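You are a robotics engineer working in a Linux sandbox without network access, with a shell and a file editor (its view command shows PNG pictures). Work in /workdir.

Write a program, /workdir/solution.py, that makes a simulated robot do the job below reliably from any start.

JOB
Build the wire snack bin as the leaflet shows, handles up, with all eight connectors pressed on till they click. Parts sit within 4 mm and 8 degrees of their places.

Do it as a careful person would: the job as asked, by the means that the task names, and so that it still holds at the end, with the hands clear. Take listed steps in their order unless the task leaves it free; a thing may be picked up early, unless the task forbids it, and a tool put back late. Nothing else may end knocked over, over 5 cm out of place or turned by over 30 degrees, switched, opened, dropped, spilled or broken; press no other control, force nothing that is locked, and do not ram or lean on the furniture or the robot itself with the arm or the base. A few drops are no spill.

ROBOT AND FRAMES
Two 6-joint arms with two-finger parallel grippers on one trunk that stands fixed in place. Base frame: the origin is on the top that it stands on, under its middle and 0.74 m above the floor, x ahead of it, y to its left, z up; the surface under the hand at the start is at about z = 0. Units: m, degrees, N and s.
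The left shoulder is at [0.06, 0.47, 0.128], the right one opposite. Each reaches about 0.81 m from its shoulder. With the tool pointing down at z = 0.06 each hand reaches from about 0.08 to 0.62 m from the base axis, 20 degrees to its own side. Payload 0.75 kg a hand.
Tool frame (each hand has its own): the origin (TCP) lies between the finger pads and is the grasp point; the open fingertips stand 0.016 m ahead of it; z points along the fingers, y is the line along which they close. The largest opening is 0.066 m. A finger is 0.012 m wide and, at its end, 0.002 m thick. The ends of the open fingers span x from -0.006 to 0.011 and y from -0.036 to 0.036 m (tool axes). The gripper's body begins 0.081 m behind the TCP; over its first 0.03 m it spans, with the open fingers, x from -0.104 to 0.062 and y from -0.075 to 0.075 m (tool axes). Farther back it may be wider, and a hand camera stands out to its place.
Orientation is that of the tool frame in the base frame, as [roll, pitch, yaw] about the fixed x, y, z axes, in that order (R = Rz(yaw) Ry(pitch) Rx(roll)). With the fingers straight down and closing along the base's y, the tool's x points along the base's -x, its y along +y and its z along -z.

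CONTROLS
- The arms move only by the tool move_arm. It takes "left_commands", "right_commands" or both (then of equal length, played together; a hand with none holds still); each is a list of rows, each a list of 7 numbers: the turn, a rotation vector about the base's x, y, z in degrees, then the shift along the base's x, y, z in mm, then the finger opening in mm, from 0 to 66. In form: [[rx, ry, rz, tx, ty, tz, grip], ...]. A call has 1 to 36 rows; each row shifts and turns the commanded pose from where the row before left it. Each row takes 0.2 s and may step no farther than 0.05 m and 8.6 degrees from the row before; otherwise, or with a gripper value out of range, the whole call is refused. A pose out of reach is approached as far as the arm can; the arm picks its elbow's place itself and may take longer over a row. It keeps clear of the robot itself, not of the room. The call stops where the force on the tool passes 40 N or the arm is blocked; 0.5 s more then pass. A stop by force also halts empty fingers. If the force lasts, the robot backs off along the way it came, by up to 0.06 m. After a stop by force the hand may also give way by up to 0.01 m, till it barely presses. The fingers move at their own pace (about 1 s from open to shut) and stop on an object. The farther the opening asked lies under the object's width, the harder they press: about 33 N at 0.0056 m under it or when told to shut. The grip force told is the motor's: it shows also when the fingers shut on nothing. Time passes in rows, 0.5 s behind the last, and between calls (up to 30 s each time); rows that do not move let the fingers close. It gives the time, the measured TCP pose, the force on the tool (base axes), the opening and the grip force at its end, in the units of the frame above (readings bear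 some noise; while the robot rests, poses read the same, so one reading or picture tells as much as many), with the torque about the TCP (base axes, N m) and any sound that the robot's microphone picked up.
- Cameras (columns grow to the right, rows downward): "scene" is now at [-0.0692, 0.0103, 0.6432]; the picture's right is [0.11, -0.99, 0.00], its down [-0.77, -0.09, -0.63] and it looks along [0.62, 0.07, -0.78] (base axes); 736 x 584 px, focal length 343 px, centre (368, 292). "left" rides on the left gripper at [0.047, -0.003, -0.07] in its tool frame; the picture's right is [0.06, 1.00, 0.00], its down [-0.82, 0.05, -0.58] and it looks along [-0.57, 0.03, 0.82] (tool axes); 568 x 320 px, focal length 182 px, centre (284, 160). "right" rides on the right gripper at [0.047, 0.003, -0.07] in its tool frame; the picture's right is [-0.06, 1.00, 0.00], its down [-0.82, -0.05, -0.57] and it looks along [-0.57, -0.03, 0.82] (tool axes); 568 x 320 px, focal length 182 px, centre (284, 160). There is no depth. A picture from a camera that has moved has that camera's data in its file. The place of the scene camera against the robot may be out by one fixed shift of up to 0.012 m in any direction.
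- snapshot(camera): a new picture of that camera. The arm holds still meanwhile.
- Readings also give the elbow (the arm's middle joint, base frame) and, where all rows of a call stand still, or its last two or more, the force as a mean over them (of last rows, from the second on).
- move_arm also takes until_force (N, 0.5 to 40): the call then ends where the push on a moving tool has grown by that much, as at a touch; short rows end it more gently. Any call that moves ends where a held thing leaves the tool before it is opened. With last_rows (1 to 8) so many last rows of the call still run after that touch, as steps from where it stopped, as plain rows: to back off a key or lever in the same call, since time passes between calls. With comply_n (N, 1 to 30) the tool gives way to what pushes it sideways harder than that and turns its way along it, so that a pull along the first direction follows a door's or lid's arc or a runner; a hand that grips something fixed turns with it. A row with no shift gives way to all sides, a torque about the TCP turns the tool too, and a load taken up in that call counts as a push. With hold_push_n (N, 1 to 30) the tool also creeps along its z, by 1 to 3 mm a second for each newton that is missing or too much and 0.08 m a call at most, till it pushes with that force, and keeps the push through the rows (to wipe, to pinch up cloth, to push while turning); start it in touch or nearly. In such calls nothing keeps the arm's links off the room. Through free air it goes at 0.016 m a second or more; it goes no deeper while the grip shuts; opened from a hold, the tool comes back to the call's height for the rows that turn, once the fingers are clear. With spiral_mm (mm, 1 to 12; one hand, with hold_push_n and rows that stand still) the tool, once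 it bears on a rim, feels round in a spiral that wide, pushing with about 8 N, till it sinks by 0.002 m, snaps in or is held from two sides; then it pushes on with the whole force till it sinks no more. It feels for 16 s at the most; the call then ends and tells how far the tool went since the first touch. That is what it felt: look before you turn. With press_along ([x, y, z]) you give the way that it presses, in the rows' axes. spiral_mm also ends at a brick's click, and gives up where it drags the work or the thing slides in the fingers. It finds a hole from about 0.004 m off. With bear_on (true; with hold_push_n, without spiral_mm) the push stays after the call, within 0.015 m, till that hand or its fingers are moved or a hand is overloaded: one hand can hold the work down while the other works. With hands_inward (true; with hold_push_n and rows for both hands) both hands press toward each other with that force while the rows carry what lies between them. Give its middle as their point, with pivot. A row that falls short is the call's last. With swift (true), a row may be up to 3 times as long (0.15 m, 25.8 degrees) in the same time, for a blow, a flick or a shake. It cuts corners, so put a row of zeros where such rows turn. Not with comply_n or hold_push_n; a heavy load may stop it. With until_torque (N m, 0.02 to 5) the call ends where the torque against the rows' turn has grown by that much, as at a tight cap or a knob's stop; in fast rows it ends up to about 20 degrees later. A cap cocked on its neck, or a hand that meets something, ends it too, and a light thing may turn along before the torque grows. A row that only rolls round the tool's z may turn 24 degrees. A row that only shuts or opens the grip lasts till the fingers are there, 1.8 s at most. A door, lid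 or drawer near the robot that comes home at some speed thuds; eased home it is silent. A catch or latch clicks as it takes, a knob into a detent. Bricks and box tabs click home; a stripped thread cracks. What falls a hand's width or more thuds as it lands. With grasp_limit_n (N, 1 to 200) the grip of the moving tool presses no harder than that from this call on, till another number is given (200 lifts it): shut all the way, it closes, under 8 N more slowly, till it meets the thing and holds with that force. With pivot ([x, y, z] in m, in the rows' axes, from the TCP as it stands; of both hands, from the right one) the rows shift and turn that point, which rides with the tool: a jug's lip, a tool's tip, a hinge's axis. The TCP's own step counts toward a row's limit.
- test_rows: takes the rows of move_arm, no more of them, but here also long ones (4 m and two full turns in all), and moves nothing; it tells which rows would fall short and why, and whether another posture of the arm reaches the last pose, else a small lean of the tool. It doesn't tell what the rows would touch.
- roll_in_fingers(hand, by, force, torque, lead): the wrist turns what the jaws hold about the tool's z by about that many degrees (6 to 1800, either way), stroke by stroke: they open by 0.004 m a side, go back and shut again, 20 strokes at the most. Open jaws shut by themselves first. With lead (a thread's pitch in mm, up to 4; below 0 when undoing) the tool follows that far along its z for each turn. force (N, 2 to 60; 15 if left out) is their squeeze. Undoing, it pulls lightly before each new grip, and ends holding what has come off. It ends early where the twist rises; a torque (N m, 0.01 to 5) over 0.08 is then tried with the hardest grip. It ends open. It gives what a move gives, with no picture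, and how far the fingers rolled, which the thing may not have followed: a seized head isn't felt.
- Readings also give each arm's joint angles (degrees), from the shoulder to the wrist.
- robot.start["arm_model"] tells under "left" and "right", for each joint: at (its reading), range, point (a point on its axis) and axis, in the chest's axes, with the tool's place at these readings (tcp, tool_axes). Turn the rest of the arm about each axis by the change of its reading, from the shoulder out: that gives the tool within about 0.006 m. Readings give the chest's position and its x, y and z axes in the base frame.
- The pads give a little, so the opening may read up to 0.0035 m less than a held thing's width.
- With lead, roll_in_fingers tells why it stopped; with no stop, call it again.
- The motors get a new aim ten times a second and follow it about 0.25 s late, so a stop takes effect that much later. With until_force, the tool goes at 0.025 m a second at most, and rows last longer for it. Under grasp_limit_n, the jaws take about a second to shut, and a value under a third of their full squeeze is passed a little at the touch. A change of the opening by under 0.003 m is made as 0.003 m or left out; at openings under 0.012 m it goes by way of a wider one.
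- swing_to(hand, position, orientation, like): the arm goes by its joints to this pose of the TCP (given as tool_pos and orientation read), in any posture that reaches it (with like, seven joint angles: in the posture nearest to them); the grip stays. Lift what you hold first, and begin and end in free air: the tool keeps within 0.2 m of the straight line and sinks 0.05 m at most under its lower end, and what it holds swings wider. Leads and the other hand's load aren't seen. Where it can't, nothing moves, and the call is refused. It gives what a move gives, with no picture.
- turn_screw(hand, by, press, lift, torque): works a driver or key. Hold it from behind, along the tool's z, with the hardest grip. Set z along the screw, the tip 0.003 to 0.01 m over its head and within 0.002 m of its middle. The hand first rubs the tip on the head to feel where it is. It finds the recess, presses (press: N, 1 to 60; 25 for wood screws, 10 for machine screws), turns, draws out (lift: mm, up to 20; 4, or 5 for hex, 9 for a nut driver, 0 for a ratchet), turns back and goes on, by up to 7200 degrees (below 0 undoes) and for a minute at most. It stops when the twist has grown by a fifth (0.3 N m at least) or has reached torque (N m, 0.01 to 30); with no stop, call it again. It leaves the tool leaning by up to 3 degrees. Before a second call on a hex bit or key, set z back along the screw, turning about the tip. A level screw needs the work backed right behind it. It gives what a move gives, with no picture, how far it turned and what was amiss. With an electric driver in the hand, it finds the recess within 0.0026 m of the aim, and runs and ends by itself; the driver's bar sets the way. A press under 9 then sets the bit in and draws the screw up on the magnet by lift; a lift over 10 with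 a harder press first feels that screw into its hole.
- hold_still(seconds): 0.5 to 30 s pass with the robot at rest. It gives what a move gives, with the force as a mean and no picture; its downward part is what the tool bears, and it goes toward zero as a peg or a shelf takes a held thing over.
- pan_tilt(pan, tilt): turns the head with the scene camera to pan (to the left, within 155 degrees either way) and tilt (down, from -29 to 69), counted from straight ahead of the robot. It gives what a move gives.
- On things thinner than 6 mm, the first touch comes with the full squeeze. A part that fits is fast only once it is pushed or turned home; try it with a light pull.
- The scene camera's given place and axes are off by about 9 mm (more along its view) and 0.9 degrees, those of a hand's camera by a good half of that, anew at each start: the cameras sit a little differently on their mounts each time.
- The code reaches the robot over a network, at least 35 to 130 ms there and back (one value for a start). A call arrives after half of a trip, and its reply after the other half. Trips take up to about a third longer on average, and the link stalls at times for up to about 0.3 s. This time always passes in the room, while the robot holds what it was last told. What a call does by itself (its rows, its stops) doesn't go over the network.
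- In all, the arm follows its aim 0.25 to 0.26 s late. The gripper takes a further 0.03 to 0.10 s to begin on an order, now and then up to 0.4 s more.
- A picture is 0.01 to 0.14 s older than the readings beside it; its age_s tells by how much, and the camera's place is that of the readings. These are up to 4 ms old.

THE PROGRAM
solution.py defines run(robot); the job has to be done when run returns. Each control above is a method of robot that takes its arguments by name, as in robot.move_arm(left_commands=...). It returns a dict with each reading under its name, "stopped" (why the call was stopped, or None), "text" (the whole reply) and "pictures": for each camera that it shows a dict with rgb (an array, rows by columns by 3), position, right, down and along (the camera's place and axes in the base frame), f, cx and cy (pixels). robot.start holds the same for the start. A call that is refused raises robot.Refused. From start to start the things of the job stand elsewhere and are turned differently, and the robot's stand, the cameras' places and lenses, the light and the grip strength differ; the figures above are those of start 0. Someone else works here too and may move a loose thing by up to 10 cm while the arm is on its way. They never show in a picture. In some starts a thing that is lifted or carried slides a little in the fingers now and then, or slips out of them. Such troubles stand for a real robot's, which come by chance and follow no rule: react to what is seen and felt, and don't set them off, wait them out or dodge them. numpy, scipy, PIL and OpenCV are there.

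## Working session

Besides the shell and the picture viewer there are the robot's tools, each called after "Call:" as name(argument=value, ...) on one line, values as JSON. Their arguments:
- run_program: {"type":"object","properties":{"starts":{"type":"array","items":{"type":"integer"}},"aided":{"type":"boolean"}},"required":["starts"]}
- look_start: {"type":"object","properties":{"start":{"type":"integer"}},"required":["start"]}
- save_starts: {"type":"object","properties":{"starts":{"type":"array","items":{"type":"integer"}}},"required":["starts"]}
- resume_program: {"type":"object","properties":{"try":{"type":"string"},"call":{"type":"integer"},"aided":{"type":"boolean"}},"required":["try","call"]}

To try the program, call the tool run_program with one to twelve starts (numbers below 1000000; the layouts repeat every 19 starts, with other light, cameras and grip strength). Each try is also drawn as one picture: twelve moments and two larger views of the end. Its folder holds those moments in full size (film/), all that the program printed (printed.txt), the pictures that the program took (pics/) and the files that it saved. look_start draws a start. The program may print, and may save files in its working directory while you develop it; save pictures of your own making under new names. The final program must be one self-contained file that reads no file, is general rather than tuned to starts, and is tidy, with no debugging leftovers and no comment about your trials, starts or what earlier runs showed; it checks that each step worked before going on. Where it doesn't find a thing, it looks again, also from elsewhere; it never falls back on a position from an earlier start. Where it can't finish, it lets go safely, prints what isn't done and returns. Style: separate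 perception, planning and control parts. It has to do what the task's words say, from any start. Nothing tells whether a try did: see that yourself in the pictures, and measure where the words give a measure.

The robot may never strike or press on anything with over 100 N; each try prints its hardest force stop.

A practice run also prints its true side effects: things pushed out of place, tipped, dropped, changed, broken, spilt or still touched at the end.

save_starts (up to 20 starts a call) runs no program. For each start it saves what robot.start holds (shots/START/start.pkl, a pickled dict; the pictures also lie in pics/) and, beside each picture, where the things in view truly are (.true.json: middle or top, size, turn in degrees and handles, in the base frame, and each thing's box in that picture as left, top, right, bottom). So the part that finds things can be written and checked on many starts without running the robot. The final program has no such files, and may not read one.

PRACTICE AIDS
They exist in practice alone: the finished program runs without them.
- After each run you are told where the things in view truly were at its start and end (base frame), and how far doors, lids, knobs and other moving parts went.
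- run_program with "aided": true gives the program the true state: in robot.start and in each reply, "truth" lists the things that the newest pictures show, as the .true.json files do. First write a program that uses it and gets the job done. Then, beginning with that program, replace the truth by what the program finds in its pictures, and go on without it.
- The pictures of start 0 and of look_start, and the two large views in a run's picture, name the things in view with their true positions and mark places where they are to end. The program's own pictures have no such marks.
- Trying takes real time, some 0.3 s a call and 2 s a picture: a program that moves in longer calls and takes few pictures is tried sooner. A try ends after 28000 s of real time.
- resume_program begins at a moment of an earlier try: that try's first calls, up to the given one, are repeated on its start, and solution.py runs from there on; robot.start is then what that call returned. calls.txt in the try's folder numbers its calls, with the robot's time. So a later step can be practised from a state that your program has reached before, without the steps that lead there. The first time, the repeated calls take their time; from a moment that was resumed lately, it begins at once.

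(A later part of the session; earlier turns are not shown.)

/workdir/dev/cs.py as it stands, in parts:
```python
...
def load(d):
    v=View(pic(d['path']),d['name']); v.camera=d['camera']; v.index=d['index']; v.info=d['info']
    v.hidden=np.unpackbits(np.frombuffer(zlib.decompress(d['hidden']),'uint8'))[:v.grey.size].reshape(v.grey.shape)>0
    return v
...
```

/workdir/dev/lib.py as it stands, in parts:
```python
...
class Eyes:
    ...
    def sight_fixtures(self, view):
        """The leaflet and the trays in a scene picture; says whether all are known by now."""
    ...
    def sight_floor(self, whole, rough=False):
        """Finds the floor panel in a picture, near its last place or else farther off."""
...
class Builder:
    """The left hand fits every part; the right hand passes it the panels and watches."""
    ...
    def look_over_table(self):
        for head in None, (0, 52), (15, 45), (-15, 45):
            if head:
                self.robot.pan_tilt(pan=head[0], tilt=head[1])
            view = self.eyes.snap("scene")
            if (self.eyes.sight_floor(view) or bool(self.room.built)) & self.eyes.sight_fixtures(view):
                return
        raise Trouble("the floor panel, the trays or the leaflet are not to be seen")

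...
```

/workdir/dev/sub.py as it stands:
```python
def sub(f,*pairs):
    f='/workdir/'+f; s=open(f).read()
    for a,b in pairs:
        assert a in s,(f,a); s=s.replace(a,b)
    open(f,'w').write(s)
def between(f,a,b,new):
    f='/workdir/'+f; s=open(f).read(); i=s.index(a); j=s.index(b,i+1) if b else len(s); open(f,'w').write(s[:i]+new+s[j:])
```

```bash
cd /workdir && cat src/45_eyes.py src/34_floor.py src/40_calibration.py
```

```text
class Eyes:
    """Takes pictures and keeps the cameras' calibration and the room's model up to date."""

    ROUGH, FINE = leeway(4, 20), leeway([0.7, 0.7, 2], [6, 6, 3])
    STANDING = leeway([0.4, 0.4, 3], [6, 6, 2.5])

    def __init__(self, robot, hands, room):
        self.robot, self.room = robot, room
        self.hands = {hand.side: hand for hand in hands}
        self.rigs = {"scene": Mast(), **{hand.side: hand.arm for hand in hands}}
        self.calibration = Calibration(self.rigs)

    def snap(self, name):
        picture = self.robot.snapshot(camera=name)["pictures"][name]
        if name in self.hands:
            self.rigs[name].note_mount(self.hands[name].read_pose, camera_pose(picture))
        return self.posed(View(picture, name))

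    def posed(self, view):
        """Brings a picture's camera pose and finger mask up to the newest calibration."""
        rig = self.rigs[view.name]
        view.camera, view.hidden = rig.camera(view.told), np.zeros_like(view.hidden)
        if view.name in self.hands:
            hide_fingers(view, view.camera @ inv(rig.mount()), self.hands[view.name].width)
        for name, hand in self.hands.items():
            if name != view.name:
                hide_balls(view, *arm_balls(hand.arm, hand.q, hand_balls(hand.width)))
        return view

    def sight_fingers(self, view):
        mount = self.rigs[view.name].mount()
        found = match_fingers(view, mount, self.hands[view.name].width)
        if found.share > 0.85 and view.name not in self.calibration.fingers:
            self.calibration.add_fingers(view.name, mount, found)
            self.posed(view)

    def sight_fixtures(self, view):
        """The leaflet and the trays in a scene picture; says whether all are known by now."""
        room = self.room
        for name, found in (
                ("leaflet", find_rectangle(view, (*LEAFLET[:2], 0.002), (0.2, 0), 0.22,
                                           span(40, 4) * DEG, sides=3)),
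                ("tray", find_rectangle(view, TRAY, (0.55, 0.38), 0.18, span(88, 4) * DEG)),
                ("rack", find_rectangle(view, TRAY, (0.52, -0.22), 0.18, span(88, 4) * DEG))):
            if found is not None:
                setattr(room, name, found)
        return all(T is not None for T in (room.leaflet, room.tray, room.rack))

    def _like_before(self, T):
        """The panel looks the same after a half turn; its corners keep their numbers."""
        before = self.room.floor
        if before is not None and abs(wrap(yaw_of(T) - yaw_of(before))) > np.pi / 2:
            return T @ flat(0, 0, np.pi)
        return T

    def past_parts(self, view, skip=None):
        """A copy of a picture in which the held and the built parts, all but one, are masked."""
        room, view = self.room, copy(view)
        for hand in self.hands.values():
            if hand.load and hand.load is not skip:
                hide_part(view, hand.load.kind, hand.tool @ hand.load.pose)
        for part in room.built.values():
            if part is not skip and (skip or part.kind is not FOOT):
                hide_part(view, part.kind, room.floor @ part.pose)
        return view

    def sight_floor(self, whole, rough=False):
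        """Finds the floor panel in a picture, near its last place or else farther off."""
        room, feet, view = self.room, self.room.fitted(FOOT), self.past_parts(whole)
        fits = [] if rough else [match_floor(view, room.floor, self.FINE, feet)]
        if rough or fits[0][1].share < 0.75:
            guesses = (seek_floor(view, (0.52, 0.05), 0.25, span(88, 4) * DEG) if view.name == "scene"
                       else seek_floor(view, room.floor[:2, 3], 0.13,
                                       yaw_of(room.floor) + span(45, 3) * DEG))
            for guess in guesses[:2]:
                near_it = match([view], partial(floor_shape, feet=feet, mesh=False), guess,
                                self.ROUGH if rough else self.FINE, (12, 8, 5, 3, 2))
                fits.append(match_floor(view, self._like_before(near_it.pose), self.FINE, feet))
        found, outline = max(fits, key=lambda fit: fit[0].merit * fit[1].share)
        usual = not rough and found is fits[0][0]
        if found.share < 0.55 or outline.share < (0.58 if usual else 0.7) or outline.count < (28 if usual else 50):
            return False
        floor = self.calibration.add_floor(view.name, view, found, room.touched)
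        if floor is None:
            return False
        room.floor, room.touched = floor, False
        self.posed(whole)
        return True

    def sight_connectors(self, views):
        """Lists the loose connectors anew from several pictures of the tray and its surroundings."""
        room, found = self.room, []
        for guess in seek_connectors(views, room.free_spots()):
            kind = connector_kind(views, guess)
            fit = match_connector(views, kind, guess, self.STANDING)
            if fit and all(norm(gap(fit.pose, p.pose)[3:]) > 1.5 * RADIUS for _, p in found):
                found.append((fit.share, Part(kind, fit.pose)))
        found.sort(key=lambda entry: -entry[0])
        room.loose = [part for part in room.loose if not part.kind.slots]
        for kind in FOOT, TOP:
            room.loose += [part for _, part in found if part.kind is kind][:4 - len(room.fitted(kind))]

    def sight_connector(self, view, part):
        """Measures a loose connector afresh; says whether it is still where it was."""
        found = match_connector([view], part.kind, part.pose, self.STANDING, 20)
        if found:
            part.pose = levelled(found.pose, found.pose[2, 3])
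        return bool(found)

    def sight_held_connector(self, view):
        hand = self.hands[view.name]
        tool = view.camera @ inv(hand.arm.mount())
        level = turn(2, yaw_of(tool))
        prior = leeway([1, 3, 3], [2.5, 0.5, 2.5], level)
        found = match_connector([view], hand.load.kind, tool @ hand.load.pose, prior, 40)
        if found:
            hand.load.pose = inv(tool) @ found.pose
        return bool(found)

    def sight_panels(self, views):
        """Lists the panels in the rack anew."""
        room, found = self.room, seek_panels(views, self.room.rack)
        room.loose = [part for part in room.loose if part.kind.slots]
        for kind in LONG, SHORT:
            room.loose += [part for part in found if part.kind is kind][:2 - len(room.fitted(kind))]

    def sight_panel(self, views, part):
        """Measures a panel in the rack afresh; says whether it is still where it was."""
        prior = leeway([1, 0.2, 0.5], [0.5, 2, 0.3], part.pose[:3, :3])
        found = match_racked(views, part.kind, part.pose, prior, scatter(part.pose, prior, 8))
        if found.share > 0.55:
            part.pose = found.pose
        return found.share > 0.55

    def sight_held_panel(self, views, hand):
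        """Measures how a panel hangs in the fingers, where it may have swung in its own plane."""
        guess = hand.tool @ hand.load.pose
        prior = about(leeway([1.5, 5, 1], [4, 1, 4], guess[:3, :3]), (hand.tool - guess)[:3, 3])
        found = match_panel([self.past_parts(view, hand.load) for view in views], hand.load.kind,
                            guess, prior)
        if found is not None:
            hand.load.pose = inv(hand.tool) @ found
        return found is not None

    def sight_wall(self, views, part):
        """Measures a panel that stands in the feet, in the frame of the floor panel."""
        guess = self.room.floor @ part.pose
        prior = leeway([2, 2, 1], [2.5, 1.5, 4], guess[:3, :3])
        found = match_panel([self.past_parts(view, part) for view in views], part.kind, guess, prior)
        if found is not None:
            part.pose = inv(self.room.floor) @ found
        return found is not None
FLOOR_PITCH = np.array([0.0144, 0.0146, 1])  # of its mesh


def floor_shape(eye, feet=(), mesh=True):
    """Line model of the floor panel: discs (some with feet on), frame and, if asked, mesh."""
    model = []
    for corner, stud in enumerate(STUDS):
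        disc = rim(eye, stud, RADIUS, DISC_HEIGHT, DARK_EDGE)
        outer = (abs(disc[:, :2]) > abs(stud[:2]) + 0.002).any(1)
        model.append(disc[outer & ((disc[:, 2] == 0) | (corner not in feet))])
    for s in (-1, 1):
        model.append(line([-0.088, s * 0.07265, 0.0035], [0.088, s * 0.07265, 0.0035], WIRE))
        model.append(line([s * 0.10775, -0.053, 0.0035], [s * 0.10775, 0.053, 0.0035], WIRE))
    if mesh:
        model.append(marks(grid(span(6.5, 1), span(4.5, 1), 0.004) * FLOOR_PITCH, (0, 1, 0), 0, 0.0007))
        model.append(marks(grid(span(7, 1), span(4, 1), 0.004) * FLOOR_PITCH, (1, 0, 0), 0, 0.0007))
    model = np.vstack(model)
    model = model[norm(abs(model[:, :2]) - STUDS[0, :2]) > RADIUS - 0.0005]
    for corner in feet:
        model = model[~behind(eye, model[:, :3], STUDS[corner], DISC_HEIGHT + FOOT.height)]
    return model


def behind(eye, points, centre, height):
    """Which low points a connector standing at `centre` hides from an eye above."""
    run = (eye - points)[:, :2] * (height / max(eye[2], height))
    along = np.clip(((centre - points)[:, :2] * run).sum(1) / (run ** 2).sum(1), 0, 1)
    return (along > 0) & (norm((points - centre)[:, :2] + along[:, None] * run) < RADIUS + 0.001)


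def floor_pattern(local):
    to_disc = norm(abs(local) - STUDS[0, :2]) - RADIUS
    to_frame = (abs(local) - STUDS[0, :2]).max(-1)
    outside = np.minimum(to_disc, to_frame)
    return (1.0 * (to_disc < 0) + (abs(to_frame + 0.002) < 0.003) + 0.1 * (to_frame < 0),
            1.0 * ((outside > 0.003) & (outside < 0.012)))


def seek_floor(view, centre, reach, yaws):
    """Rough poses of the floor panel within `reach` of a point, the likeliest first."""
    plan = PlanView(view, centre, reach, 0.165, 0.004, 0.003)
    red = plan.rgb[..., 0]
    around = cv2.morphologyEx(red, cv2.MORPH_CLOSE, np.ones((19, 19)))
    dark = np.minimum((around - red) / (around + 20), 0.5) * plan.seen
    return plan.seek(cv2.GaussianBlur(dark, (0, 0), 0.8), floor_pattern, yaws)


def match_floor(view, guess, prior, feet):
    """The fit of the whole floor panel near a guess, and that of its outline alone."""
    found = match_mesh([view], partial(floor_shape, feet=feet), guess, prior, np.diag(FLOOR_PITCH)[:2])
    return found, match([view], partial(floor_shape, feet=feet, mesh=False), guess, prior, (1.5,),
                        found.pose)
class Calibration:
    """Fits the errors of the arms and cameras to all sightings of the floor panel and fingers."""

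    UNMODELLED = np.linalg.inv(leeway(0.07, 0.3))
    AT_ODDS = 50  # a rise in the squared misfit that noise does not explain
    TELLING = 120  # marks that a sighting needs to prove that the panel has moved

    def __init__(self, rigs):
        self.rigs = rigs
        self.stands = np.zeros((0, 3))  # x, y and yaw of each place where the panel has lain
        self.sightings = []
        self.fingers = {}
        self.cost = 0.0

    def _weight(self, found):
        return np.linalg.cholesky(np.linalg.inv(np.linalg.inv(found.information)
                                                + self.UNMODELLED)).T

    def add_fingers(self, name, mount, found):
        self.fingers[name] = inv(mount) @ found.pose, self._weight(found)
        self._accept(*self._fit(self.sightings, self.stands))

    def add_floor(self, name, view, found, moved):
        """Takes in a sighting and gives the panel's pose, or None if the sighting cannot be true."""
        elsewhere = np.vstack([self.stands, [*found.pose[:2, 3], yaw_of(found.pose)]])
        options = [self.stands, elsewhere] if found.count > self.TELLING else [self.stands]
        for stands in [elsewhere] if moved or not self.sightings else options:
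            sightings = self.sightings + [(name, view.told, inv(view.camera) @ found.pose,
                                           self._weight(found), len(stands) - 1)]
            values, cost = self._fit(sightings, stands)
            if cost < self.cost + self.AT_ODDS:
                self.sightings = sightings
                self._accept(values, cost)
                return flat(*self.stands[-1])
        return None

    def _split(self, values):
        *errors, stands = np.split(values, np.cumsum([len(r.SPREAD) for r in self.rigs.values()]))
        return dict(zip(self.rigs, errors)), stands.reshape(-1, 3)

    def _accept(self, values, cost):
        errors, self.stands = self._split(values)
        self.cost = cost
        for name, rig in self.rigs.items():
            rig.errors = errors[name]

    def _fit(self, sightings, stands):
        stacks = {name: [np.array(column) for column in zip(*(s[1:] for s in sightings
                                                              if s[0] == name))]
                  for name in self.rigs if any(s[0] == name for s in sightings)}
        spread = np.concatenate([rig.SPREAD for rig in self.rigs.values()])

        def misses(values):
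            errors, places = self._split(values)
            parts = [values[:len(spread)] / spread]
            for name, (told, seen, weight, stand) in stacks.items():
                floors = self.rigs[name].camera(told, errors[name]) @ seen
                parts.append((weight @ gap(flat(*places[stand].T), floors)[..., None]).ravel())
            for name, (seen, weight) in self.fingers.items():
                parts.append(weight @ gap(np.eye(4), self.rigs[name].mount(errors[name]) @ seen))
            return np.concatenate(parts)

        values = np.concatenate([rig.errors for rig in self.rigs.values()] + [stands.ravel()])
        for _ in range(3):
            miss = misses(values)
            slope = np.array([misses(values + step) - miss for step in 1e-6 * np.eye(len(values))])
            step = np.linalg.lstsq(slope.T / 1e-6, -miss, rcond=None)[0]
            values = values + step
            if abs(step).max() < 0.003:
                break
        return values, (misses(values) ** 2).sum()
```

```bash
cd /workdir && cat dev/wrap.py dev/expd.py dev/build.sh
```

```text
import pickle as _pk, time as _time, traceback as _tb
np.set_printoptions(precision=2, suppress=True, linewidth=200)
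def g6(A,B): return gap(A,B)/np.r_[[DEG]*3,[.001]*3]
class Spy:
    def __init__(s, robot):
        s.r=robot; s.start=robot.start; s.Refused=robot.Refused; s.n=0; s.t0=_time.time(); s.log=[]; s.limit=globals().get('LIMIT',2400)
        s.last=robot.start; s.seen={}; s.pics=0; s.sounds=[]
        _pk.dump({k:v for k,v in robot.start.items()},open('start.pkl','wb'))
    def __reduce__(s): return (_get_spy,())
    def __getattr__(s, name):
        f=getattr(s.r,name)
        def call(**kw):
            if _time.time()-s.t0>s.limit: raise SystemExit('wall clock')
            r=f(**kw); s.n+=1
            if 'left_tool_pos' in r: s.last=r
            s.pics+=name=='snapshot'; s.truth=r.get('truth',getattr(s,'truth',[]))
            extra=[l for l in r['text'].split('\n') if not l.startswith(('time','left_','right_','chest','head pan','left joints','right joints','stops so far'))]
            if extra and name!='snapshot': say('   !',s.n,' | '.join(extra)[:230])
            s.log.append((s.n,name,kw,{k:v for k,v in r.items() if k!='pictures'}))
            return r
        return call
    def true(s,name):
        say('   TRUTH',*['%s %s y%.1f t%.1f z%s;'%(t['name'],np.round(np.array(t['centre'])*1000),t['yaw'],t['tilt'],t['foot_top_z']) for t in s.truth if name in t['name']])
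    def bin(s,room):
        fl=[t for t in s.truth if 'floor' in t['name']]
        if not fl: return
        F=flat(*fl[0]['centre'][:2],fl[0]['yaw']*DEG)
        if abs(wrap(yaw_of(F)-yaw_of(room.floor)))>np.pi/2: F=F@flat(0,0,np.pi)
        o=[]
        for t in s.truth:
            p=place(inv(F),np.array([t['centre']]))[0]
            if ('connector' in t['name'] or 'wire panel' in t['name']) and 'tray' not in t['name'] and abs(p[0])<.14 and abs(p[1])<.11:
                o.append('%s[%.0f %.0f %.0f y%.0f t%.0f]'%(t['name'][0],*p*1000,wrap(t['yaw']*DEG-yaw_of(F),np.pi/2)/DEG,t['tilt']))
        say('   BIN',g6(room.floor,F)[2:5].round(1),*sorted(o))
    def note(s,tag,**kw): s.log.append((s.n,'note',tag,_pk.loads(_pk.dumps(kw))))
def _get_spy(): return SPY
def say(*a): print(*a,file=TRACE,flush=True)
def checkpoint(b,tag): _pk.dump(b,open(f'ck_{SPY.n}.pkl','wb')); say('checkpoint',tag,SPY.n)
def _as_lib():
    import sys,types
    m=types.ModuleType('lib'); m.__dict__.update(globals()); sys.modules['lib']=m
    for o in list(globals().values()):
        if getattr(o,'__module__',None)==__name__ and isinstance(o,(type,types.FunctionType)): o.__module__='lib'
    Kind.__reduce__=lambda s:[n for n in('FOOT','TOP','LONG','SHORT') if globals()[n] is s][0]
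def restore(path):
    b=_pk.load(open(path,'rb')); return b
def _spy_on():
    _as_lib()
    g=globals(); m0=g['match']; v0=View.__init__
    def init(s,*a): v0(s,*a); s.index=SPY.pics; s.call=SPY.n
    View.__init__=init
    def match(views,shape,*a,**k):
        r=m0(views,shape,*a,**k)
        for v in views:
            M=carried(r.pose,shape((v.eye-r.pose[:3,3])@r.pose[:3,:3])); uv=v.project(M[:,:3])[0]
            SPY.log.append((SPY.n,'match',v.index,dict(uv=uv[v.shows(uv)].astype('float32'),share=r.share,count=r.count,pose=r.pose,camera=v.camera,by=_tb.extract_stack(limit=2)[0].name)))
        return r
    g['match']=match
    p0=Eyes.posed
    def posed(s,v):
        r=p0(s,v); SPY.log.append((SPY.n,'view',v.index,dict(camera=v.camera,name=v.name,q={k:h.q for k,h in s.hands.items()},tool={k:h.tool for k,h in s.hands.items()},mount={k:h.arm.mount() for k,h in s.hands.items()},width={k:h.width for k,h in s.hands.items()},load={k:h.load and (h.load.kind.name,h.load.pose.copy()) for k,h in s.hands.items()},floor=s.room.floor))); return r
    Eyes.posed=posed
    def trace(cls,name):
        f=getattr(cls,name)
        def w(s,*a,**k):
            before=s.room.floor; loads={n:h.load and h.load.pose.copy() for n,h in s.hands.items()}; parts=[(p,p.pose.copy()) for p in a if isinstance(p,Part)]
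            r=f(s,*a,**k); o=[]
            if name=='sight_floor' and before is not None: o=[g6(before,s.room.floor)[2:5],'cost %.0f n %d'%(s.calibration.cost,len(s.calibration.stands))]
            if 'held' in name: o=[g6(loads[n],h.load.pose) for n,h in s.hands.items() if h.load]
            o+=[g6(T,p.pose) for p,T in parts]
            say('  ',SPY.n,name,*['%s#%d'%(v.name,v.index) for v in a if isinstance(v,View)],r if isinstance(r,(bool,np.bool_,type(None))) else '',*o); return r
        setattr(cls,name,w)
    for n in dir(Eyes):
        if n.startswith('sight_'): trace(Eyes,n)
    def step(name):
        f=getattr(Builder,name)
        def w(s,*a,**k):
            say(SPY.n,name,*[getattr(x,'name',getattr(x,'side',x)) for x in a if isinstance(x,(Kind,Hand,int,str,np.integer))],'wall %.0f cpu %.0f'%(_time.time()-SPY.t0,_time.process_time()))
            if name=='sink': Hand._watch=(a[0],a[3],inv(a[2]))
            if name=='press': Hand._watch=(a[0],a[2],inv(a[1]))
            if name=='sink' and not np.allclose(a[3],a[4]): say('      entry',g6(a[3],a[4])[3:5])
            if name=='next_seat': checkpoint(s,'')
            try: return f(s,*a,**k)
            except Trouble as e: say('   TROUBLE in',name,e); raise
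            finally:
                if name in('let_go','lift','tamp'): Hand._watch=None
                if name in('fit_connector','fit_panel','drag_floor'): SPY.bin(s.room)
        setattr(Builder,name,w)
    for n,f in list(vars(Builder).items()):
        if callable(f) and not n.startswith('_') and n not in('other','other_balls','obstacles','travel','reach','settle','look','park','watch','lower','view_bin'): step(n)
    Hand._watch=None; n0=Hand._note
    def _note(s,r):
        n0(s,r)
        if Hand._watch and Hand._watch[0] is s: say('     ',SPY.n,g6(Hand._watch[1],s.tool@Hand._watch[2]),'F',s.force,'w %.1f'%(s.width*1000))
    Hand._note=_note
_run=run
def run(robot):
    global SPY,TRACE
    TRACE=open('trace.txt','w'); SPY=Spy(robot); c0=_time.process_time(); _spy_on()
    try: _run(SPY)
    except BaseException: print(_tb.format_exc()[-900:]); say(_tb.format_exc())
    finally:
        _pk.dump(SPY.log,open('log.pkl','wb')); say('END'); print('calls',SPY.n,'pics',SPY.pics,'wall %.0f cpu %.0f'%(_time.time()-SPY.t0,_time.process_time()-c0))
LIMIT=3300
#!/bin/bash
# build.sh            -> final solution.py
# build.sh dev/x.py   -> solution.py with the dev wrapper and an experiment
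cd /workdir
python - "$@" <<'P'
import sys,glob
parts=[open(f).read().strip('\n') for f in sorted(glob.glob('src/*.py'))]
lib='\n\n\n'.join(parts)+'\n'
open('dev/lib.py','w').write(lib)
if sys.argv[1:]==['lib']: sys.exit()
if sys.argv[1:]: lib+='\n\n'+'\n\n'.join(open(f).read() for f in sys.argv[1:]+['dev/wrap.py'])
open('solution.py','w').write(lib)
P
```

```bash
cd /workdir && python - <<'P'
import sys; sys.path.insert(0,'dev')
from sub import sub
sub('src/70_job.py','''            if (self.eyes.sight_floor(view) or bool(self.room.built)) & self.eyes.sight_fixtures(view):''','''            found = self.eyes.sight_floor(view, rough=self.room.floor is None) or bool(self.room.built)
            if self.eyes.sight_fixtures(view) and found:''')
P
dev/build.sh dev/expd.py; cat > /tmp/smoke.py <<'P'
import sys,pickle; sys.path.insert(0,'/workdir/dev')
from lib import *
for s in range(19):
    st=pickle.load(open(f'/workdir/shots/{s}/start.pkl','rb'))
    class R:
        start=st
        def snapshot(s,camera): return st
        def pan_tilt(s,**k): print('pan',end=' ')
    b=Builder(R())
    try: b.look_over_table(); print(s,b.room.floor[:2,3].round(3),end='; ')
    except Trouble as e: print(s,e)
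P
python /tmp/smoke.py
```

```text
Traceback (most recent call last):
  File "<stdin>", line 3, in <module>
  File "/workdir/dev/sub.py", line 3, in sub
    for a,b in pairs:
        ^^^
ValueError: too many values to unpack (expected 2)
Traceback (most recent call last):
  File "/tmp/smoke.py", line 10, in <module>
    try: b.look_over_table(); print(s,b.room.floor[:2,3].round(3),end='; ')
         ~~~~~~~~~~~~~~~~~^^
  File "/workdir/dev/lib.py", line 1816, in look_over_table
    if (self.eyes.sight_floor(view) or bool(self.room.built)) & self.eyes.sight_fixtures(view):
        ~~~~~~~~~~~~~~~~~~~~~^^^^^^
  File "/workdir/dev/lib.py", line 1051, in sight_floor
    fits = [] if rough else [match_floor(view, room.floor, self.FINE, feet)]
                             ~~~~~~~~~~~^^^^^^^^^^^^^^^^^^^^^^^^^^^^^^^^^^^
  File "/workdir/dev/lib.py", line 738, in match_floor
    found = match_mesh([view], partial(floor_shape, feet=feet), guess, prior, np.diag(FLOOR_PITCH)[:2])
  File "/workdir/dev/lib.py", line 582, in match_mesh
    found = match(views, shape, guess, prior, (2, 1.5), search(views, shape, guess, prior))
                                                        ~~~~~~^^^^^^^^^^^^^^^^^^^^^^^^^^^^
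  File "/workdir/dev/lib.py", line 522, in search
    model = outlined(view, shape, guess)
  File "/workdir/dev/lib.py", line 457, in outlined
    return carried(T, shape((view.eye - T[:3, 3]) @ T[:3, :3]))
                                        ~^^^^^^^
TypeError: 'NoneType' object is not subscriptable
```

```bash
cd /workdir && cat dev/sub.py && python - <<'P'
import sys; sys.path.insert(0,'dev')
from sub import sub
sub('src/70_job.py',[('''            if (self.eyes.sight_floor(view) or bool(self.room.built)) & self.eyes.sight_fixtures(view):''','''            found = self.eyes.sight_floor(view, rough=self.room.floor is None) or bool(self.room.built)
            if self.eyes.sight_fixtures(view) and found:''')])
P
dev/build.sh dev/expd.py; python /tmp/smoke.py
```

```text
def sub(f,*pairs):
    f='/workdir/'+f; s=open(f).read()
    for a,b in pairs:
        assert a in s,(f,a); s=s.replace(a,b)
    open(f,'w').write(s)
def between(f,a,b,new):
    f='/workdir/'+f; s=open(f).read(); i=s.index(a); j=s.index(b,i+1) if b else len(s); open(f,'w').write(s[:i]+new+s[j:])Traceback (most recent call last):
  File "<stdin>", line 3, in <module>
  File "/workdir/dev/sub.py", line 3, in sub
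    for a,b in pairs:
        ^^^
ValueError: not enough values to unpack (expected 2, got 1)
Traceback (most recent call last):
  File "/tmp/smoke.py", line 10, in <module>
    try: b.look_over_table(); print(s,b.room.floor[:2,3].round(3),end='; ')
         ~~~~~~~~~~~~~~~~~^^
  File "/workdir/dev/lib.py", line 1816, in look_over_table
    if (self.eyes.sight_floor(view) or bool(self.room.built)) & self.eyes.sight_fixtures(view):
        ~~~~~~~~~~~~~~~~~~~~~^^^^^^
  File "/workdir/dev/lib.py", line 1051, in sight_floor
    fits = [] if rough else [match_floor(view, room.floor, self.FINE, feet)]
                             ~~~~~~~~~~~^^^^^^^^^^^^^^^^^^^^^^^^^^^^^^^^^^^
  File "/workdir/dev/lib.py", line 738, in match_floor
    found = match_mesh([view], partial(floor_shape, feet=feet), guess, prior, np.diag(FLOOR_PITCH)[:2])
  File "/workdir/dev/lib.py", line 582, in match_mesh
    found = match(views, shape, guess, prior, (2, 1.5), search(views, shape, guess, prior))
                                                        ~~~~~~^^^^^^^^^^^^^^^^^^^^^^^^^^^^
  File "/workdir/dev/lib.py", line 522, in search
    model = outlined(view, shape, guess)
  File "/workdir/dev/lib.py", line 457, in outlined
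    return carried(T, shape((view.eye - T[:3, 3]) @ T[:3, :3]))
                                        ~^^^^^^^
TypeError: 'NoneType' object is not subscriptable
```

```bash
cd /workdir && python - <<'P'
import sys; sys.path.insert(0,'dev')
from sub import sub
sub('src/70_job.py',('''            if (self.eyes.sight_floor(view) or bool(self.room.built)) & self.eyes.sight_fixtures(view):''','''            found = self.eyes.sight_floor(view, rough=self.room.floor is None) or bool(self.room.built)
            if self.eyes.sight_fixtures(view) and found:'''))
P
dev/build.sh dev/expd.py; python /tmp/smoke.py
```

```text
0 [0.514 0.074]; 1 [0.498 0.099]; 2 [0.463 0.07 ]; 3 [0.54  0.121]; 4 [ 0.54  -0.005]; 5 [0.509 0.13 ]; 6 [0.517 0.085]; 7 [0.509 0.14 ]; 8 [0.5   0.097]; 9 [0.482 0.151]; 10 [ 0.625 -0.016]; 11 [0.492 0.141]; 12 [0.515 0.062]; 13 [0.493 0.083]; 14 [0.471 0.101]; 15 [0.494 0.091]; 16 [0.507 0.124]; 17 [0.479 0.08 ]; 18 [0.527 0.142]; 
```

Call:
run_program(starts=[19,21,22,23], aided=true)

```text
start 19: the program ran to its end; ended at 735 s after 370 calls; force stops 0; side effects: none; picture: runs/013_start19/film.png
truly, at the start (base frame, m): wire floor panel middle [0.518, 0.068, 0.008], turned -168.0 degrees; long wire panel middle [0.519, -0.265, 0.073], turned 173.0 degrees; short wire panel middle [0.525, -0.217, 0.062], turned 173.0 degrees; long wire panel middle [0.53, -0.169, 0.073], turned 173.0 degrees; short wire panel middle [0.536, -0.122, 0.062], turned 173.0 degrees; foot connector middle [0.619, 0.372, 0.022], turned 92.0 degrees; top connector middle [0.323, 0.387, 0.015], turned -87.0 degrees; foot connector middle [0.615, 0.452, 0.022], turned 92.0 degrees; top connector middle [0.485, 0.43, 0.019], turned 70.0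 degrees; foot connector middle [0.474, 0.362, 0.022], turned -59.0 degrees; top connector middle [0.334, 0.455, 0.015], turned 159.0 degrees; foot connector middle [0.546, 0.404, 0.022], turned 14.0 degrees; top connector middle [0.481, 0.473, 0.019], turned -105.0 degrees; wire bin leaflet middle [0.187, 0.121, 0.133], turned 94.0 degrees; panel tray middle [0.527, -0.196, 0.011], turned 83.0 degrees; connector tray middle [0.517, 0.408, 0.006], turned 92.0 degrees
truly, at the end (base frame, m): wire floor panel middle [0.425, 0.181, 0.008], turned -176.0 degrees; long wire panel middle [0.519, -0.265, 0.073], turned 173.0 degrees; short wire panel middle [0.525, -0.217, 0.062], turned 173.0 degrees; long wire panel middle [0.53, -0.169, 0.073], turned 173.0 degrees; short wire panel middle [0.536, -0.122, 0.062], turned 173.0 degrees; foot connector middle [0.53, 0.263, 0.024], turned 92.0 degrees; top connector middle [0.323, 0.387, 0.015], turned -87.0 degrees; foot connector middle [0.311, 0.249, 0.024], turned -85.0 degrees; top connector middle [0.485, 0.43, 0.019], turned 70.0 degrees; foot connector middle [0.592, 0.159, 0.018], turned 106.0 degrees; top connector middle [0.334, 0.455, 0.015], turned 159.0 degrees; foot connector middle [0.32, 0.1, 0.024], turned -177.0 degrees; top connector middle [0.481, 0.473, 0.019], turned -105.0 degrees; connector tray middle [0.517, 0.408, 0.006], turned 92.0 degrees
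Setback: the left arm was stopped on its way
Setback: no foot connector is to be seen
Setback: no foot connector is to be seen
Setback: no foot connector is to be seen
Setback: no foot connector is to be seen
Setback: no foot connector is to be seen
Setback: no foot connector is to be seen
Setback: no foot connector is to be seen
Setback: no foot connector is to be seen
Setback: no foot connector is to be seen
Not done: a foot connector is not fitted; a long panel is not fitted; a long panel is not fitted; a short panel is not fitted; a short panel is not fitted; a top connector is not fitted; a top connector is not fitted; a top connector is not fitted; a top connector is not fitted
calls 370 pics 128 wall 751 cpu 120

start 21: the program ran to its end; ended at 782 s after 545 calls; force stops 0; side effects: none; picture: runs/013_start21/film.png
truly, at the start (base frame, m): wire floor panel middle [0.483, 0.066, 0.008], turned 174.0 degrees; long wire panel middle [0.476, -0.3, 0.073], turned 161.0 degrees; short wire panel middle [0.491, -0.255, 0.062], turned 161.0 degrees; long wire panel middle [0.506, -0.209, 0.073], turned 161.0 degrees; short wire panel middle [0.521, -0.164, 0.062], turned 161.0 degrees; foot connector middle [0.602, 0.451, 0.022], turned -53.0 degrees; top connector middle [0.485, 0.367, 0.019], turned 135.0 degrees; foot connector middle [0.56, 0.357, 0.022], turned -2.0 degrees; top connector middle [0.49, 0.467, 0.019], turned -84.0 degrees; foot connector middle [0.329, 0.371, 0.018], turned -67.0 degrees; top connector middle [0.409, 0.345, 0.019], turned 90.0 degrees; foot connector middle [0.543, 0.425, 0.022], turned 90.0 degrees; top connector middle [0.324, 0.443, 0.015], turned 53.0 degrees; panel tray middle [0.498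, -0.234, 0.011], turned 71.0 degrees; wire bin leaflet middle [0.194, 0.048, 0.133], turned 91.0 degrees; connector tray middle [0.51, 0.385, 0.006], turned 90.0 degrees
truly, at the end (base frame, m): wire floor panel middle [0.41, 0.131, 0.008], turned 95.0 degrees; long wire panel middle [0.335, 0.125, 0.089], turned -85.0 degrees; short wire panel middle [0.419, 0.022, 0.078], turned 5.0 degrees; long wire panel middle [0.484, 0.138, 0.089], turned -85.0 degrees; short wire panel middle [0.399, 0.241, 0.078], turned -175.0 degrees; foot connector middle [0.325, 0.234, 0.024], turned 96.0 degrees; top connector middle [0.344, 0.015, 0.127], turned 5.0 degrees; foot connector middle [0.345, 0.015, 0.024], turned -173.0 degrees; top connector middle [0.325, 0.234, 0.127], turned 6.0 degrees; foot connector middle [0.475, 0.247, 0.024], turned 93.0 degrees; top connector middle [0.494, 0.029, 0.127], turned -174.0 degrees; foot connector middle [0.494, 0.028, 0.024], turned 96.0 degrees; top connector middle [0.474, 0.248, 0.127], turned -86.0 degrees; connector tray middle [0.51, 0.385, 0.006], turned 90.0 degrees; panel tray middle [0.498, -0.234, 0.011], turned 71.0 degrees
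The bin is built.
calls 545 pics 92 wall 1071 cpu 43

start 22: the program ran to its end; ended at 849 s after 598 calls; force stops 0; side effects: none; picture: runs/013_start22/film.png
truly, at the start (base frame, m): wire floor panel middle [0.534, 0.12, 0.008], turned -8.0 degrees; long wire panel middle [0.522, -0.233, 0.073], turned 165.0 degrees; short wire panel middle [0.534, -0.187, 0.062], turned 165.0 degrees; long wire panel middle [0.547, -0.14, 0.073], turned 165.0 degrees; short wire panel middle [0.559, -0.094, 0.062], turned 165.0 degrees; foot connector middle [0.596, 0.393, 0.022], turned -113.0 degrees; top connector middle [0.526, 0.395, 0.019], turned 90.0 degrees; foot connector middle [0.655, 0.495, 0.022], turned 125.0 degrees; top connector middle [0.377, 0.487, 0.015], turned 83.0 degrees; foot connector middle [0.392, 0.403, 0.018], turned -79.0 degrees; top connector middle [0.459, 0.395, 0.019], turned 90.0 degrees; foot connector middle [0.474, 0.486, 0.022], turned -135.0 degrees; top connector middle [0.535, 0.446, 0.019], turned -3.0 degrees; wire bin leaflet middle [0.232, 0.025, 0.133], turned 85.0 degrees; panel tray middle [0.54, -0.166, 0.011], turned 75.0 degrees; connector tray middle [0.56, 0.435, 0.006], turned 90.0 degrees
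truly, at the end (base frame, m): wire floor panel middle [0.446, 0.189, 0.008], turned -93.0 degrees; long wire panel middle [0.52, 0.186, 0.09], turned -93.0 degrees; short wire panel middle [0.451, 0.3, 0.078], turned -3.0 degrees; long wire panel middle [0.368, 0.194, 0.089], turned 87.0 degrees; short wire panel middle [0.439, 0.08, 0.078], turned -3.0 degrees; foot connector middle [0.514, 0.076, 0.024], turned -94.0 degrees; top connector middle [0.513, 0.076, 0.128], turned 177.0 degrees; foot connector middle [0.365, 0.084, 0.024], turned -3.0 degrees; top connector middle [0.526, 0.296, 0.128], turned 177.0 degrees; foot connector middle [0.527, 0.295, 0.024], turned -94.0 degrees; top connector middle [0.373, 0.304, 0.127], turned 178.0 degrees; foot connector middle [0.377, 0.303, 0.024], turned -3.0 degrees; top connector middle [0.361, 0.084, 0.127], turned 86.0 degrees; connector tray middle [0.56, 0.435, 0.006], turned 90.0 degrees
The bin is built.
calls 598 pics 95 wall 1159 cpu 47

start 23: the program ran to its end; ended at 346 s after 260 calls; force stops 0; side effects: none; picture: runs/013_start23/film.png
truly, at the start (base frame, m): wire floor panel middle [0.55, 0.002, 0.008], turned -105.0 degrees; long wire panel middle [0.561, -0.368, 0.073], turned -173.0 degrees; short wire panel middle [0.555, -0.321, 0.062], turned -173.0 degrees; long wire panel middle [0.55, -0.273, 0.073], turned -173.0 degrees; short wire panel middle [0.544, -0.226, 0.062], turned -173.0 degrees; foot connector middle [0.597, 0.302, 0.022], turned -99.0 degrees; top connector middle [0.377, 0.344, 0.015], turned 92.0 degrees; foot connector middle [0.672, 0.364, 0.022], turned 38.0 degrees; top connector middle [0.528, 0.369, 0.019], turned 76.0 degrees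; foot connector middle [0.531, 0.269, 0.022], turned -178.0 degrees; top connector middle [0.471, 0.251, 0.019], turned 90.0 degrees; foot connector middle [0.616, 0.368, 0.022], turned -179.0 degrees; top connector middle [0.46, 0.359, 0.019], turned 81.0 degrees; wire bin leaflet middle [0.258, -0.069, 0.133], turned 92.0 degrees; panel tray middle [0.553, -0.299, 0.011], turned 97.0 degrees
truly, at the end (base frame, m): wire floor panel middle [0.437, 0.057, 0.008], turned -84.0 degrees; long wire panel middle [0.561, -0.368, 0.073], turned -173.0 degrees; short wire panel middle [0.555, -0.321, 0.062], turned -173.0 degrees; long wire panel middle [0.55, -0.273, 0.073], turned -173.0 degrees; short wire panel middle [0.544, -0.226, 0.062], turned -173.0 degrees; foot connector middle [0.351, 0.16, 0.024], turned -85.0 degrees; top connector middle [0.377, 0.344, 0.015], turned 92.0 degrees; foot connector middle [0.522, -0.044, 0.025], turned 7.0 degrees; top connector middle [0.528, 0.374, 0.019], turned 75.0 degrees; foot connector middle [0.5, 0.174, 0.025], turned -172.0 degrees; top connector middle [0.47, 0.258, 0.019], turned 89.0 degrees; foot connector middle [0.373, -0.059, 0.024], turned 95.0 degrees; top connector middle [0.46, 0.365, 0.019], turned 80.0 degrees; wire bin leaflet middle [0.254, -0.07, 0.133], turned 93.0 degrees; connector tray middle [0.571, 0.296, 0.006], turned 89.0 degrees; panel tray middle [0.553, -0.299, 0.011], turned 97.0 degrees
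n fetch_panel
    self.park(self.left)
    ~~~~~~~~~^^^^^^^^^^^
  File "solution.py", line 1784, in park
    self.travel(hand, PARKED)
    ~~~~~~~~~~~^^^^^^^^^^^^^^
  File "solution.py", line 1773, in travel
    if not hand.follow([q for via in vias for q in (via, via)]):
           ~~~~~~~~~~~^^^^^^^^^^^^^^^^^^^^^^^^^^^^^^^^^^^^^^^^^
  File "solution.py", line 1670, in follow
    return self.send(aims, **options)
           ~~~~~~~~~^^^^^^^^^^^^^^^^^
  File "solution.py", line 1653, in send
    reply = self.robot.move_arm(**{self.side + "_commands": rows.tolist()}, **options)
  File "solution.py", line 2212, in call
    r=f(**kw); s.n+=1
           ~~~~~~~~~~~~^^
Refused: row 14 steps farther than a row can; nothing moved

calls 259 pics 36 wall 393 cpu 18
```

```bash
cd /workdir && cp -r src src_bak_013 && grep -v '^      [0-9]' runs/013_start19/trace.txt | cut -c1-260 | sed -n 20,130p
```

```text
   18 sight_floor left#8 True [ 0.1  -0.43  1.85] cost 36 n 1
   20 sight_fingers left#9 None
   20 sight_floor left#9 True [-0.13  1.15 -0.38] cost 38 n 1
   22 sight_fingers left#10 None
   22 sight_floor left#10 True [-0.06  0.49  0.37] cost 39 n 1
   24 sight_fingers left#11 None
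   24 sight_floor left#11 True [ 0.04 -0.47  0.6 ] cost 42 n 1
   26 sight_fingers left#12 None
   26 sight_floor left#12 True [ 0.03 -0.33  0.16] cost 46 n 1
   28 sight_fingers left#13 None
   28 sight_floor left#13 True [-0.01  0.11 -0.01] cost 49 n 1
29 take_stock wall 58 cpu 6
29 look_over_table wall 58 cpu 6
   30 sight_floor scene#14 True [ 0.  0. -0.] cost 49 n 1
   30 sight_fixtures scene#14 True
30 find_panels wall 60 cpu 6
   34 sight_panels None
35 find_connectors wall 70 cpu 8
   41 sight_connectors None
41 build wall 79 cpu 10
41 next_seat wall 79 cpu 10
checkpoint  41
41 fit_connector foot connector 1 wall 79 cpu 10
41 fetch_connector foot connector wall 79 cpu 10
   43 sight_connector left#20 True [-0.1   0.06 -1.62  0.4   0.4  -0.01]
43 take left wall 84 cpu 10
48 lift left wall 87 cpu 10
49 bring_in 1 wall 90 cpu 10
49 line_up 1 wall 90 cpu 10
   52 sight_floor scene#21 True [0.01 0.04 0.04] cost 49 n 1
   52 sight_floor left#22 True [ 0.   -0.02 -0.17] cost 54 n 1
   52 sight_held_connector left#22 True [ 0.12 -2.09  0.9  -0.71 -0.31  4.28]
52 sink left foot connector wall 99 cpu 11
60 press left wall 108 cpu 11
   ! 66 heard: snap
68 let_go left wall 117 cpu 11
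   BIN [-0.1 -1.8  6.7] f[-110 74 24 y1 t1]
70 next_seat wall 119 cpu 11
checkpoint  70
70 drag_floor wall 119 cpu 11
   72 sight_floor left#23 False [0. 0. 0.] cost 54 n 1
72 take left wall 124 cpu 14
81 let_go left wall 139 cpu 14
83 find_floor left wall 142 cpu 14
   85 sight_floor left#24 True [-0.88 -1.41 -2.39] cost 55 n 2
   BIN [ 0.5 -1.3  5.6] f[-110 76 24 y2 t2]
85 drag_floor wall 147 cpu 14
   BIN [ 0.5 -1.3  5.6] f[-110 76 24 y2 t2]
85 fit_connector foot connector 0 wall 148 cpu 16
85 fetch_connector foot connector wall 148 cpu 16
   87 sight_connector left#25 True [ 0.03  0.01  0.07  0.61  0.17 -0.08]
87 take left wall 153 cpu 17
92 lift left wall 157 cpu 17
93 bring_in 0 wall 159 cpu 17
93 line_up 0 wall 159 cpu 17
   96 sight_floor scene#26 True [ 0.02  0.18 -0.21] cost 57 n 2
   96 sight_floor left#27 True [ 0.   -0.05  0.17] cost 58 n 2
   96 sight_held_connector left#27 True [-0.37 -1.74 -0.84 -0.93 -0.4   0.03]
96 sink left foot connector wall 163 cpu 18
103 press left wall 171 cpu 18
110 let_go left wall 179 cpu 18
112 tamp foot connector wall 181 cpu 18
112 sink left foot connector wall 181 cpu 18
120 press left wall 187 cpu 18
   ! 123 heard: snap
   BIN [ 0.4 -1.4  5.6] f[-110 76 24 y2 t1] f[110 76 24 y-1 t2]
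127 next_seat wall 195 cpu 18
checkpoint  127
127 fit_connector foot connector 2 wall 195 cpu 18
127 fetch_connector foot connector wall 195 cpu 18
   129 sight_connector left#28 True [-0.01 -0.01 -1.35  0.12  0.07  0.34]
129 take left wall 201 cpu 19
134 lift left wall 207 cpu 19
135 bring_in 2 wall 210 cpu 19
135 line_up 2 wall 210 cpu 19
   138 sight_floor scene#29 True [-0.01  0.34 -0.18] cost 59 n 3
   138 sight_floor left#30 True [ 0.05 -0.18  0.21] cost 62 n 3
   138 sight_held_connector left#30 True [-0.65 -0.22 -1.41  0.31 -0.29  0.14]
138 sink left foot connector wall 222 cpu 19
145 press left wall 233 cpu 19
   ! 150 heard: snap
152 let_go left wall 242 cpu 19
   BIN [ 0.4 -2.6  5.6] f[-109 76 24 y1 t1] f[-110 -73 24 y-1 t1] f[110 74 24 y-2 t2]
154 next_seat wall 245 cpu 19
checkpoint  154
154 fit_connector foot connector 3 wall 245 cpu 19
154 fetch_connector foot connector wall 245 cpu 19
   156 sight_connector left#31 False [0. 0. 0. 0. 0. 0.]
156 find_connectors wall 249 cpu 20
   162 sight_connectors None
   165 sight_connector left#35 True [ 0.09  0.03 -0.01  0.74  0.03 -0.21]
165 take left wall 269 cpu 22
170 lift left wall 274 cpu 22
171 bring_in 3 wall 276 cpu 22
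171 line_up 3 wall 276 cpu 22
   ! 172 stopped in row 25 (left hand): the held thing left the tool; the commanded pose is now the measured one
   TROUBLE in line_up the left arm was stopped on its way
   TROUBLE in bring_in the left arm was stopped on its way
   TROUBLE in fit_connector the left arm was stopped on its way
   BIN [ 0.4 -2.6  5.6] f[-109 76 24 y1 t1] f[-110 -73 24 y-1 t1] f[110 74 24 y-2 t2]
172 clear_hands wall 283 cpu 22
172 let_go left wall 283 cpu 22
175 take_stock wall 288 cpu 22
175 look_over_table wall 288 cpu 22
   176 sight_floor scene#36 True [-0.33 -0.61 -0.15] cost 62 n 4
   176 sight_fixtures scene#36 True
176 find_panels wall 289 cpu 22
   180 sight_panels None
181 find_connectors wall 301 cpu 24
   187 sight_connectors None
   189 sight_connectors None
```

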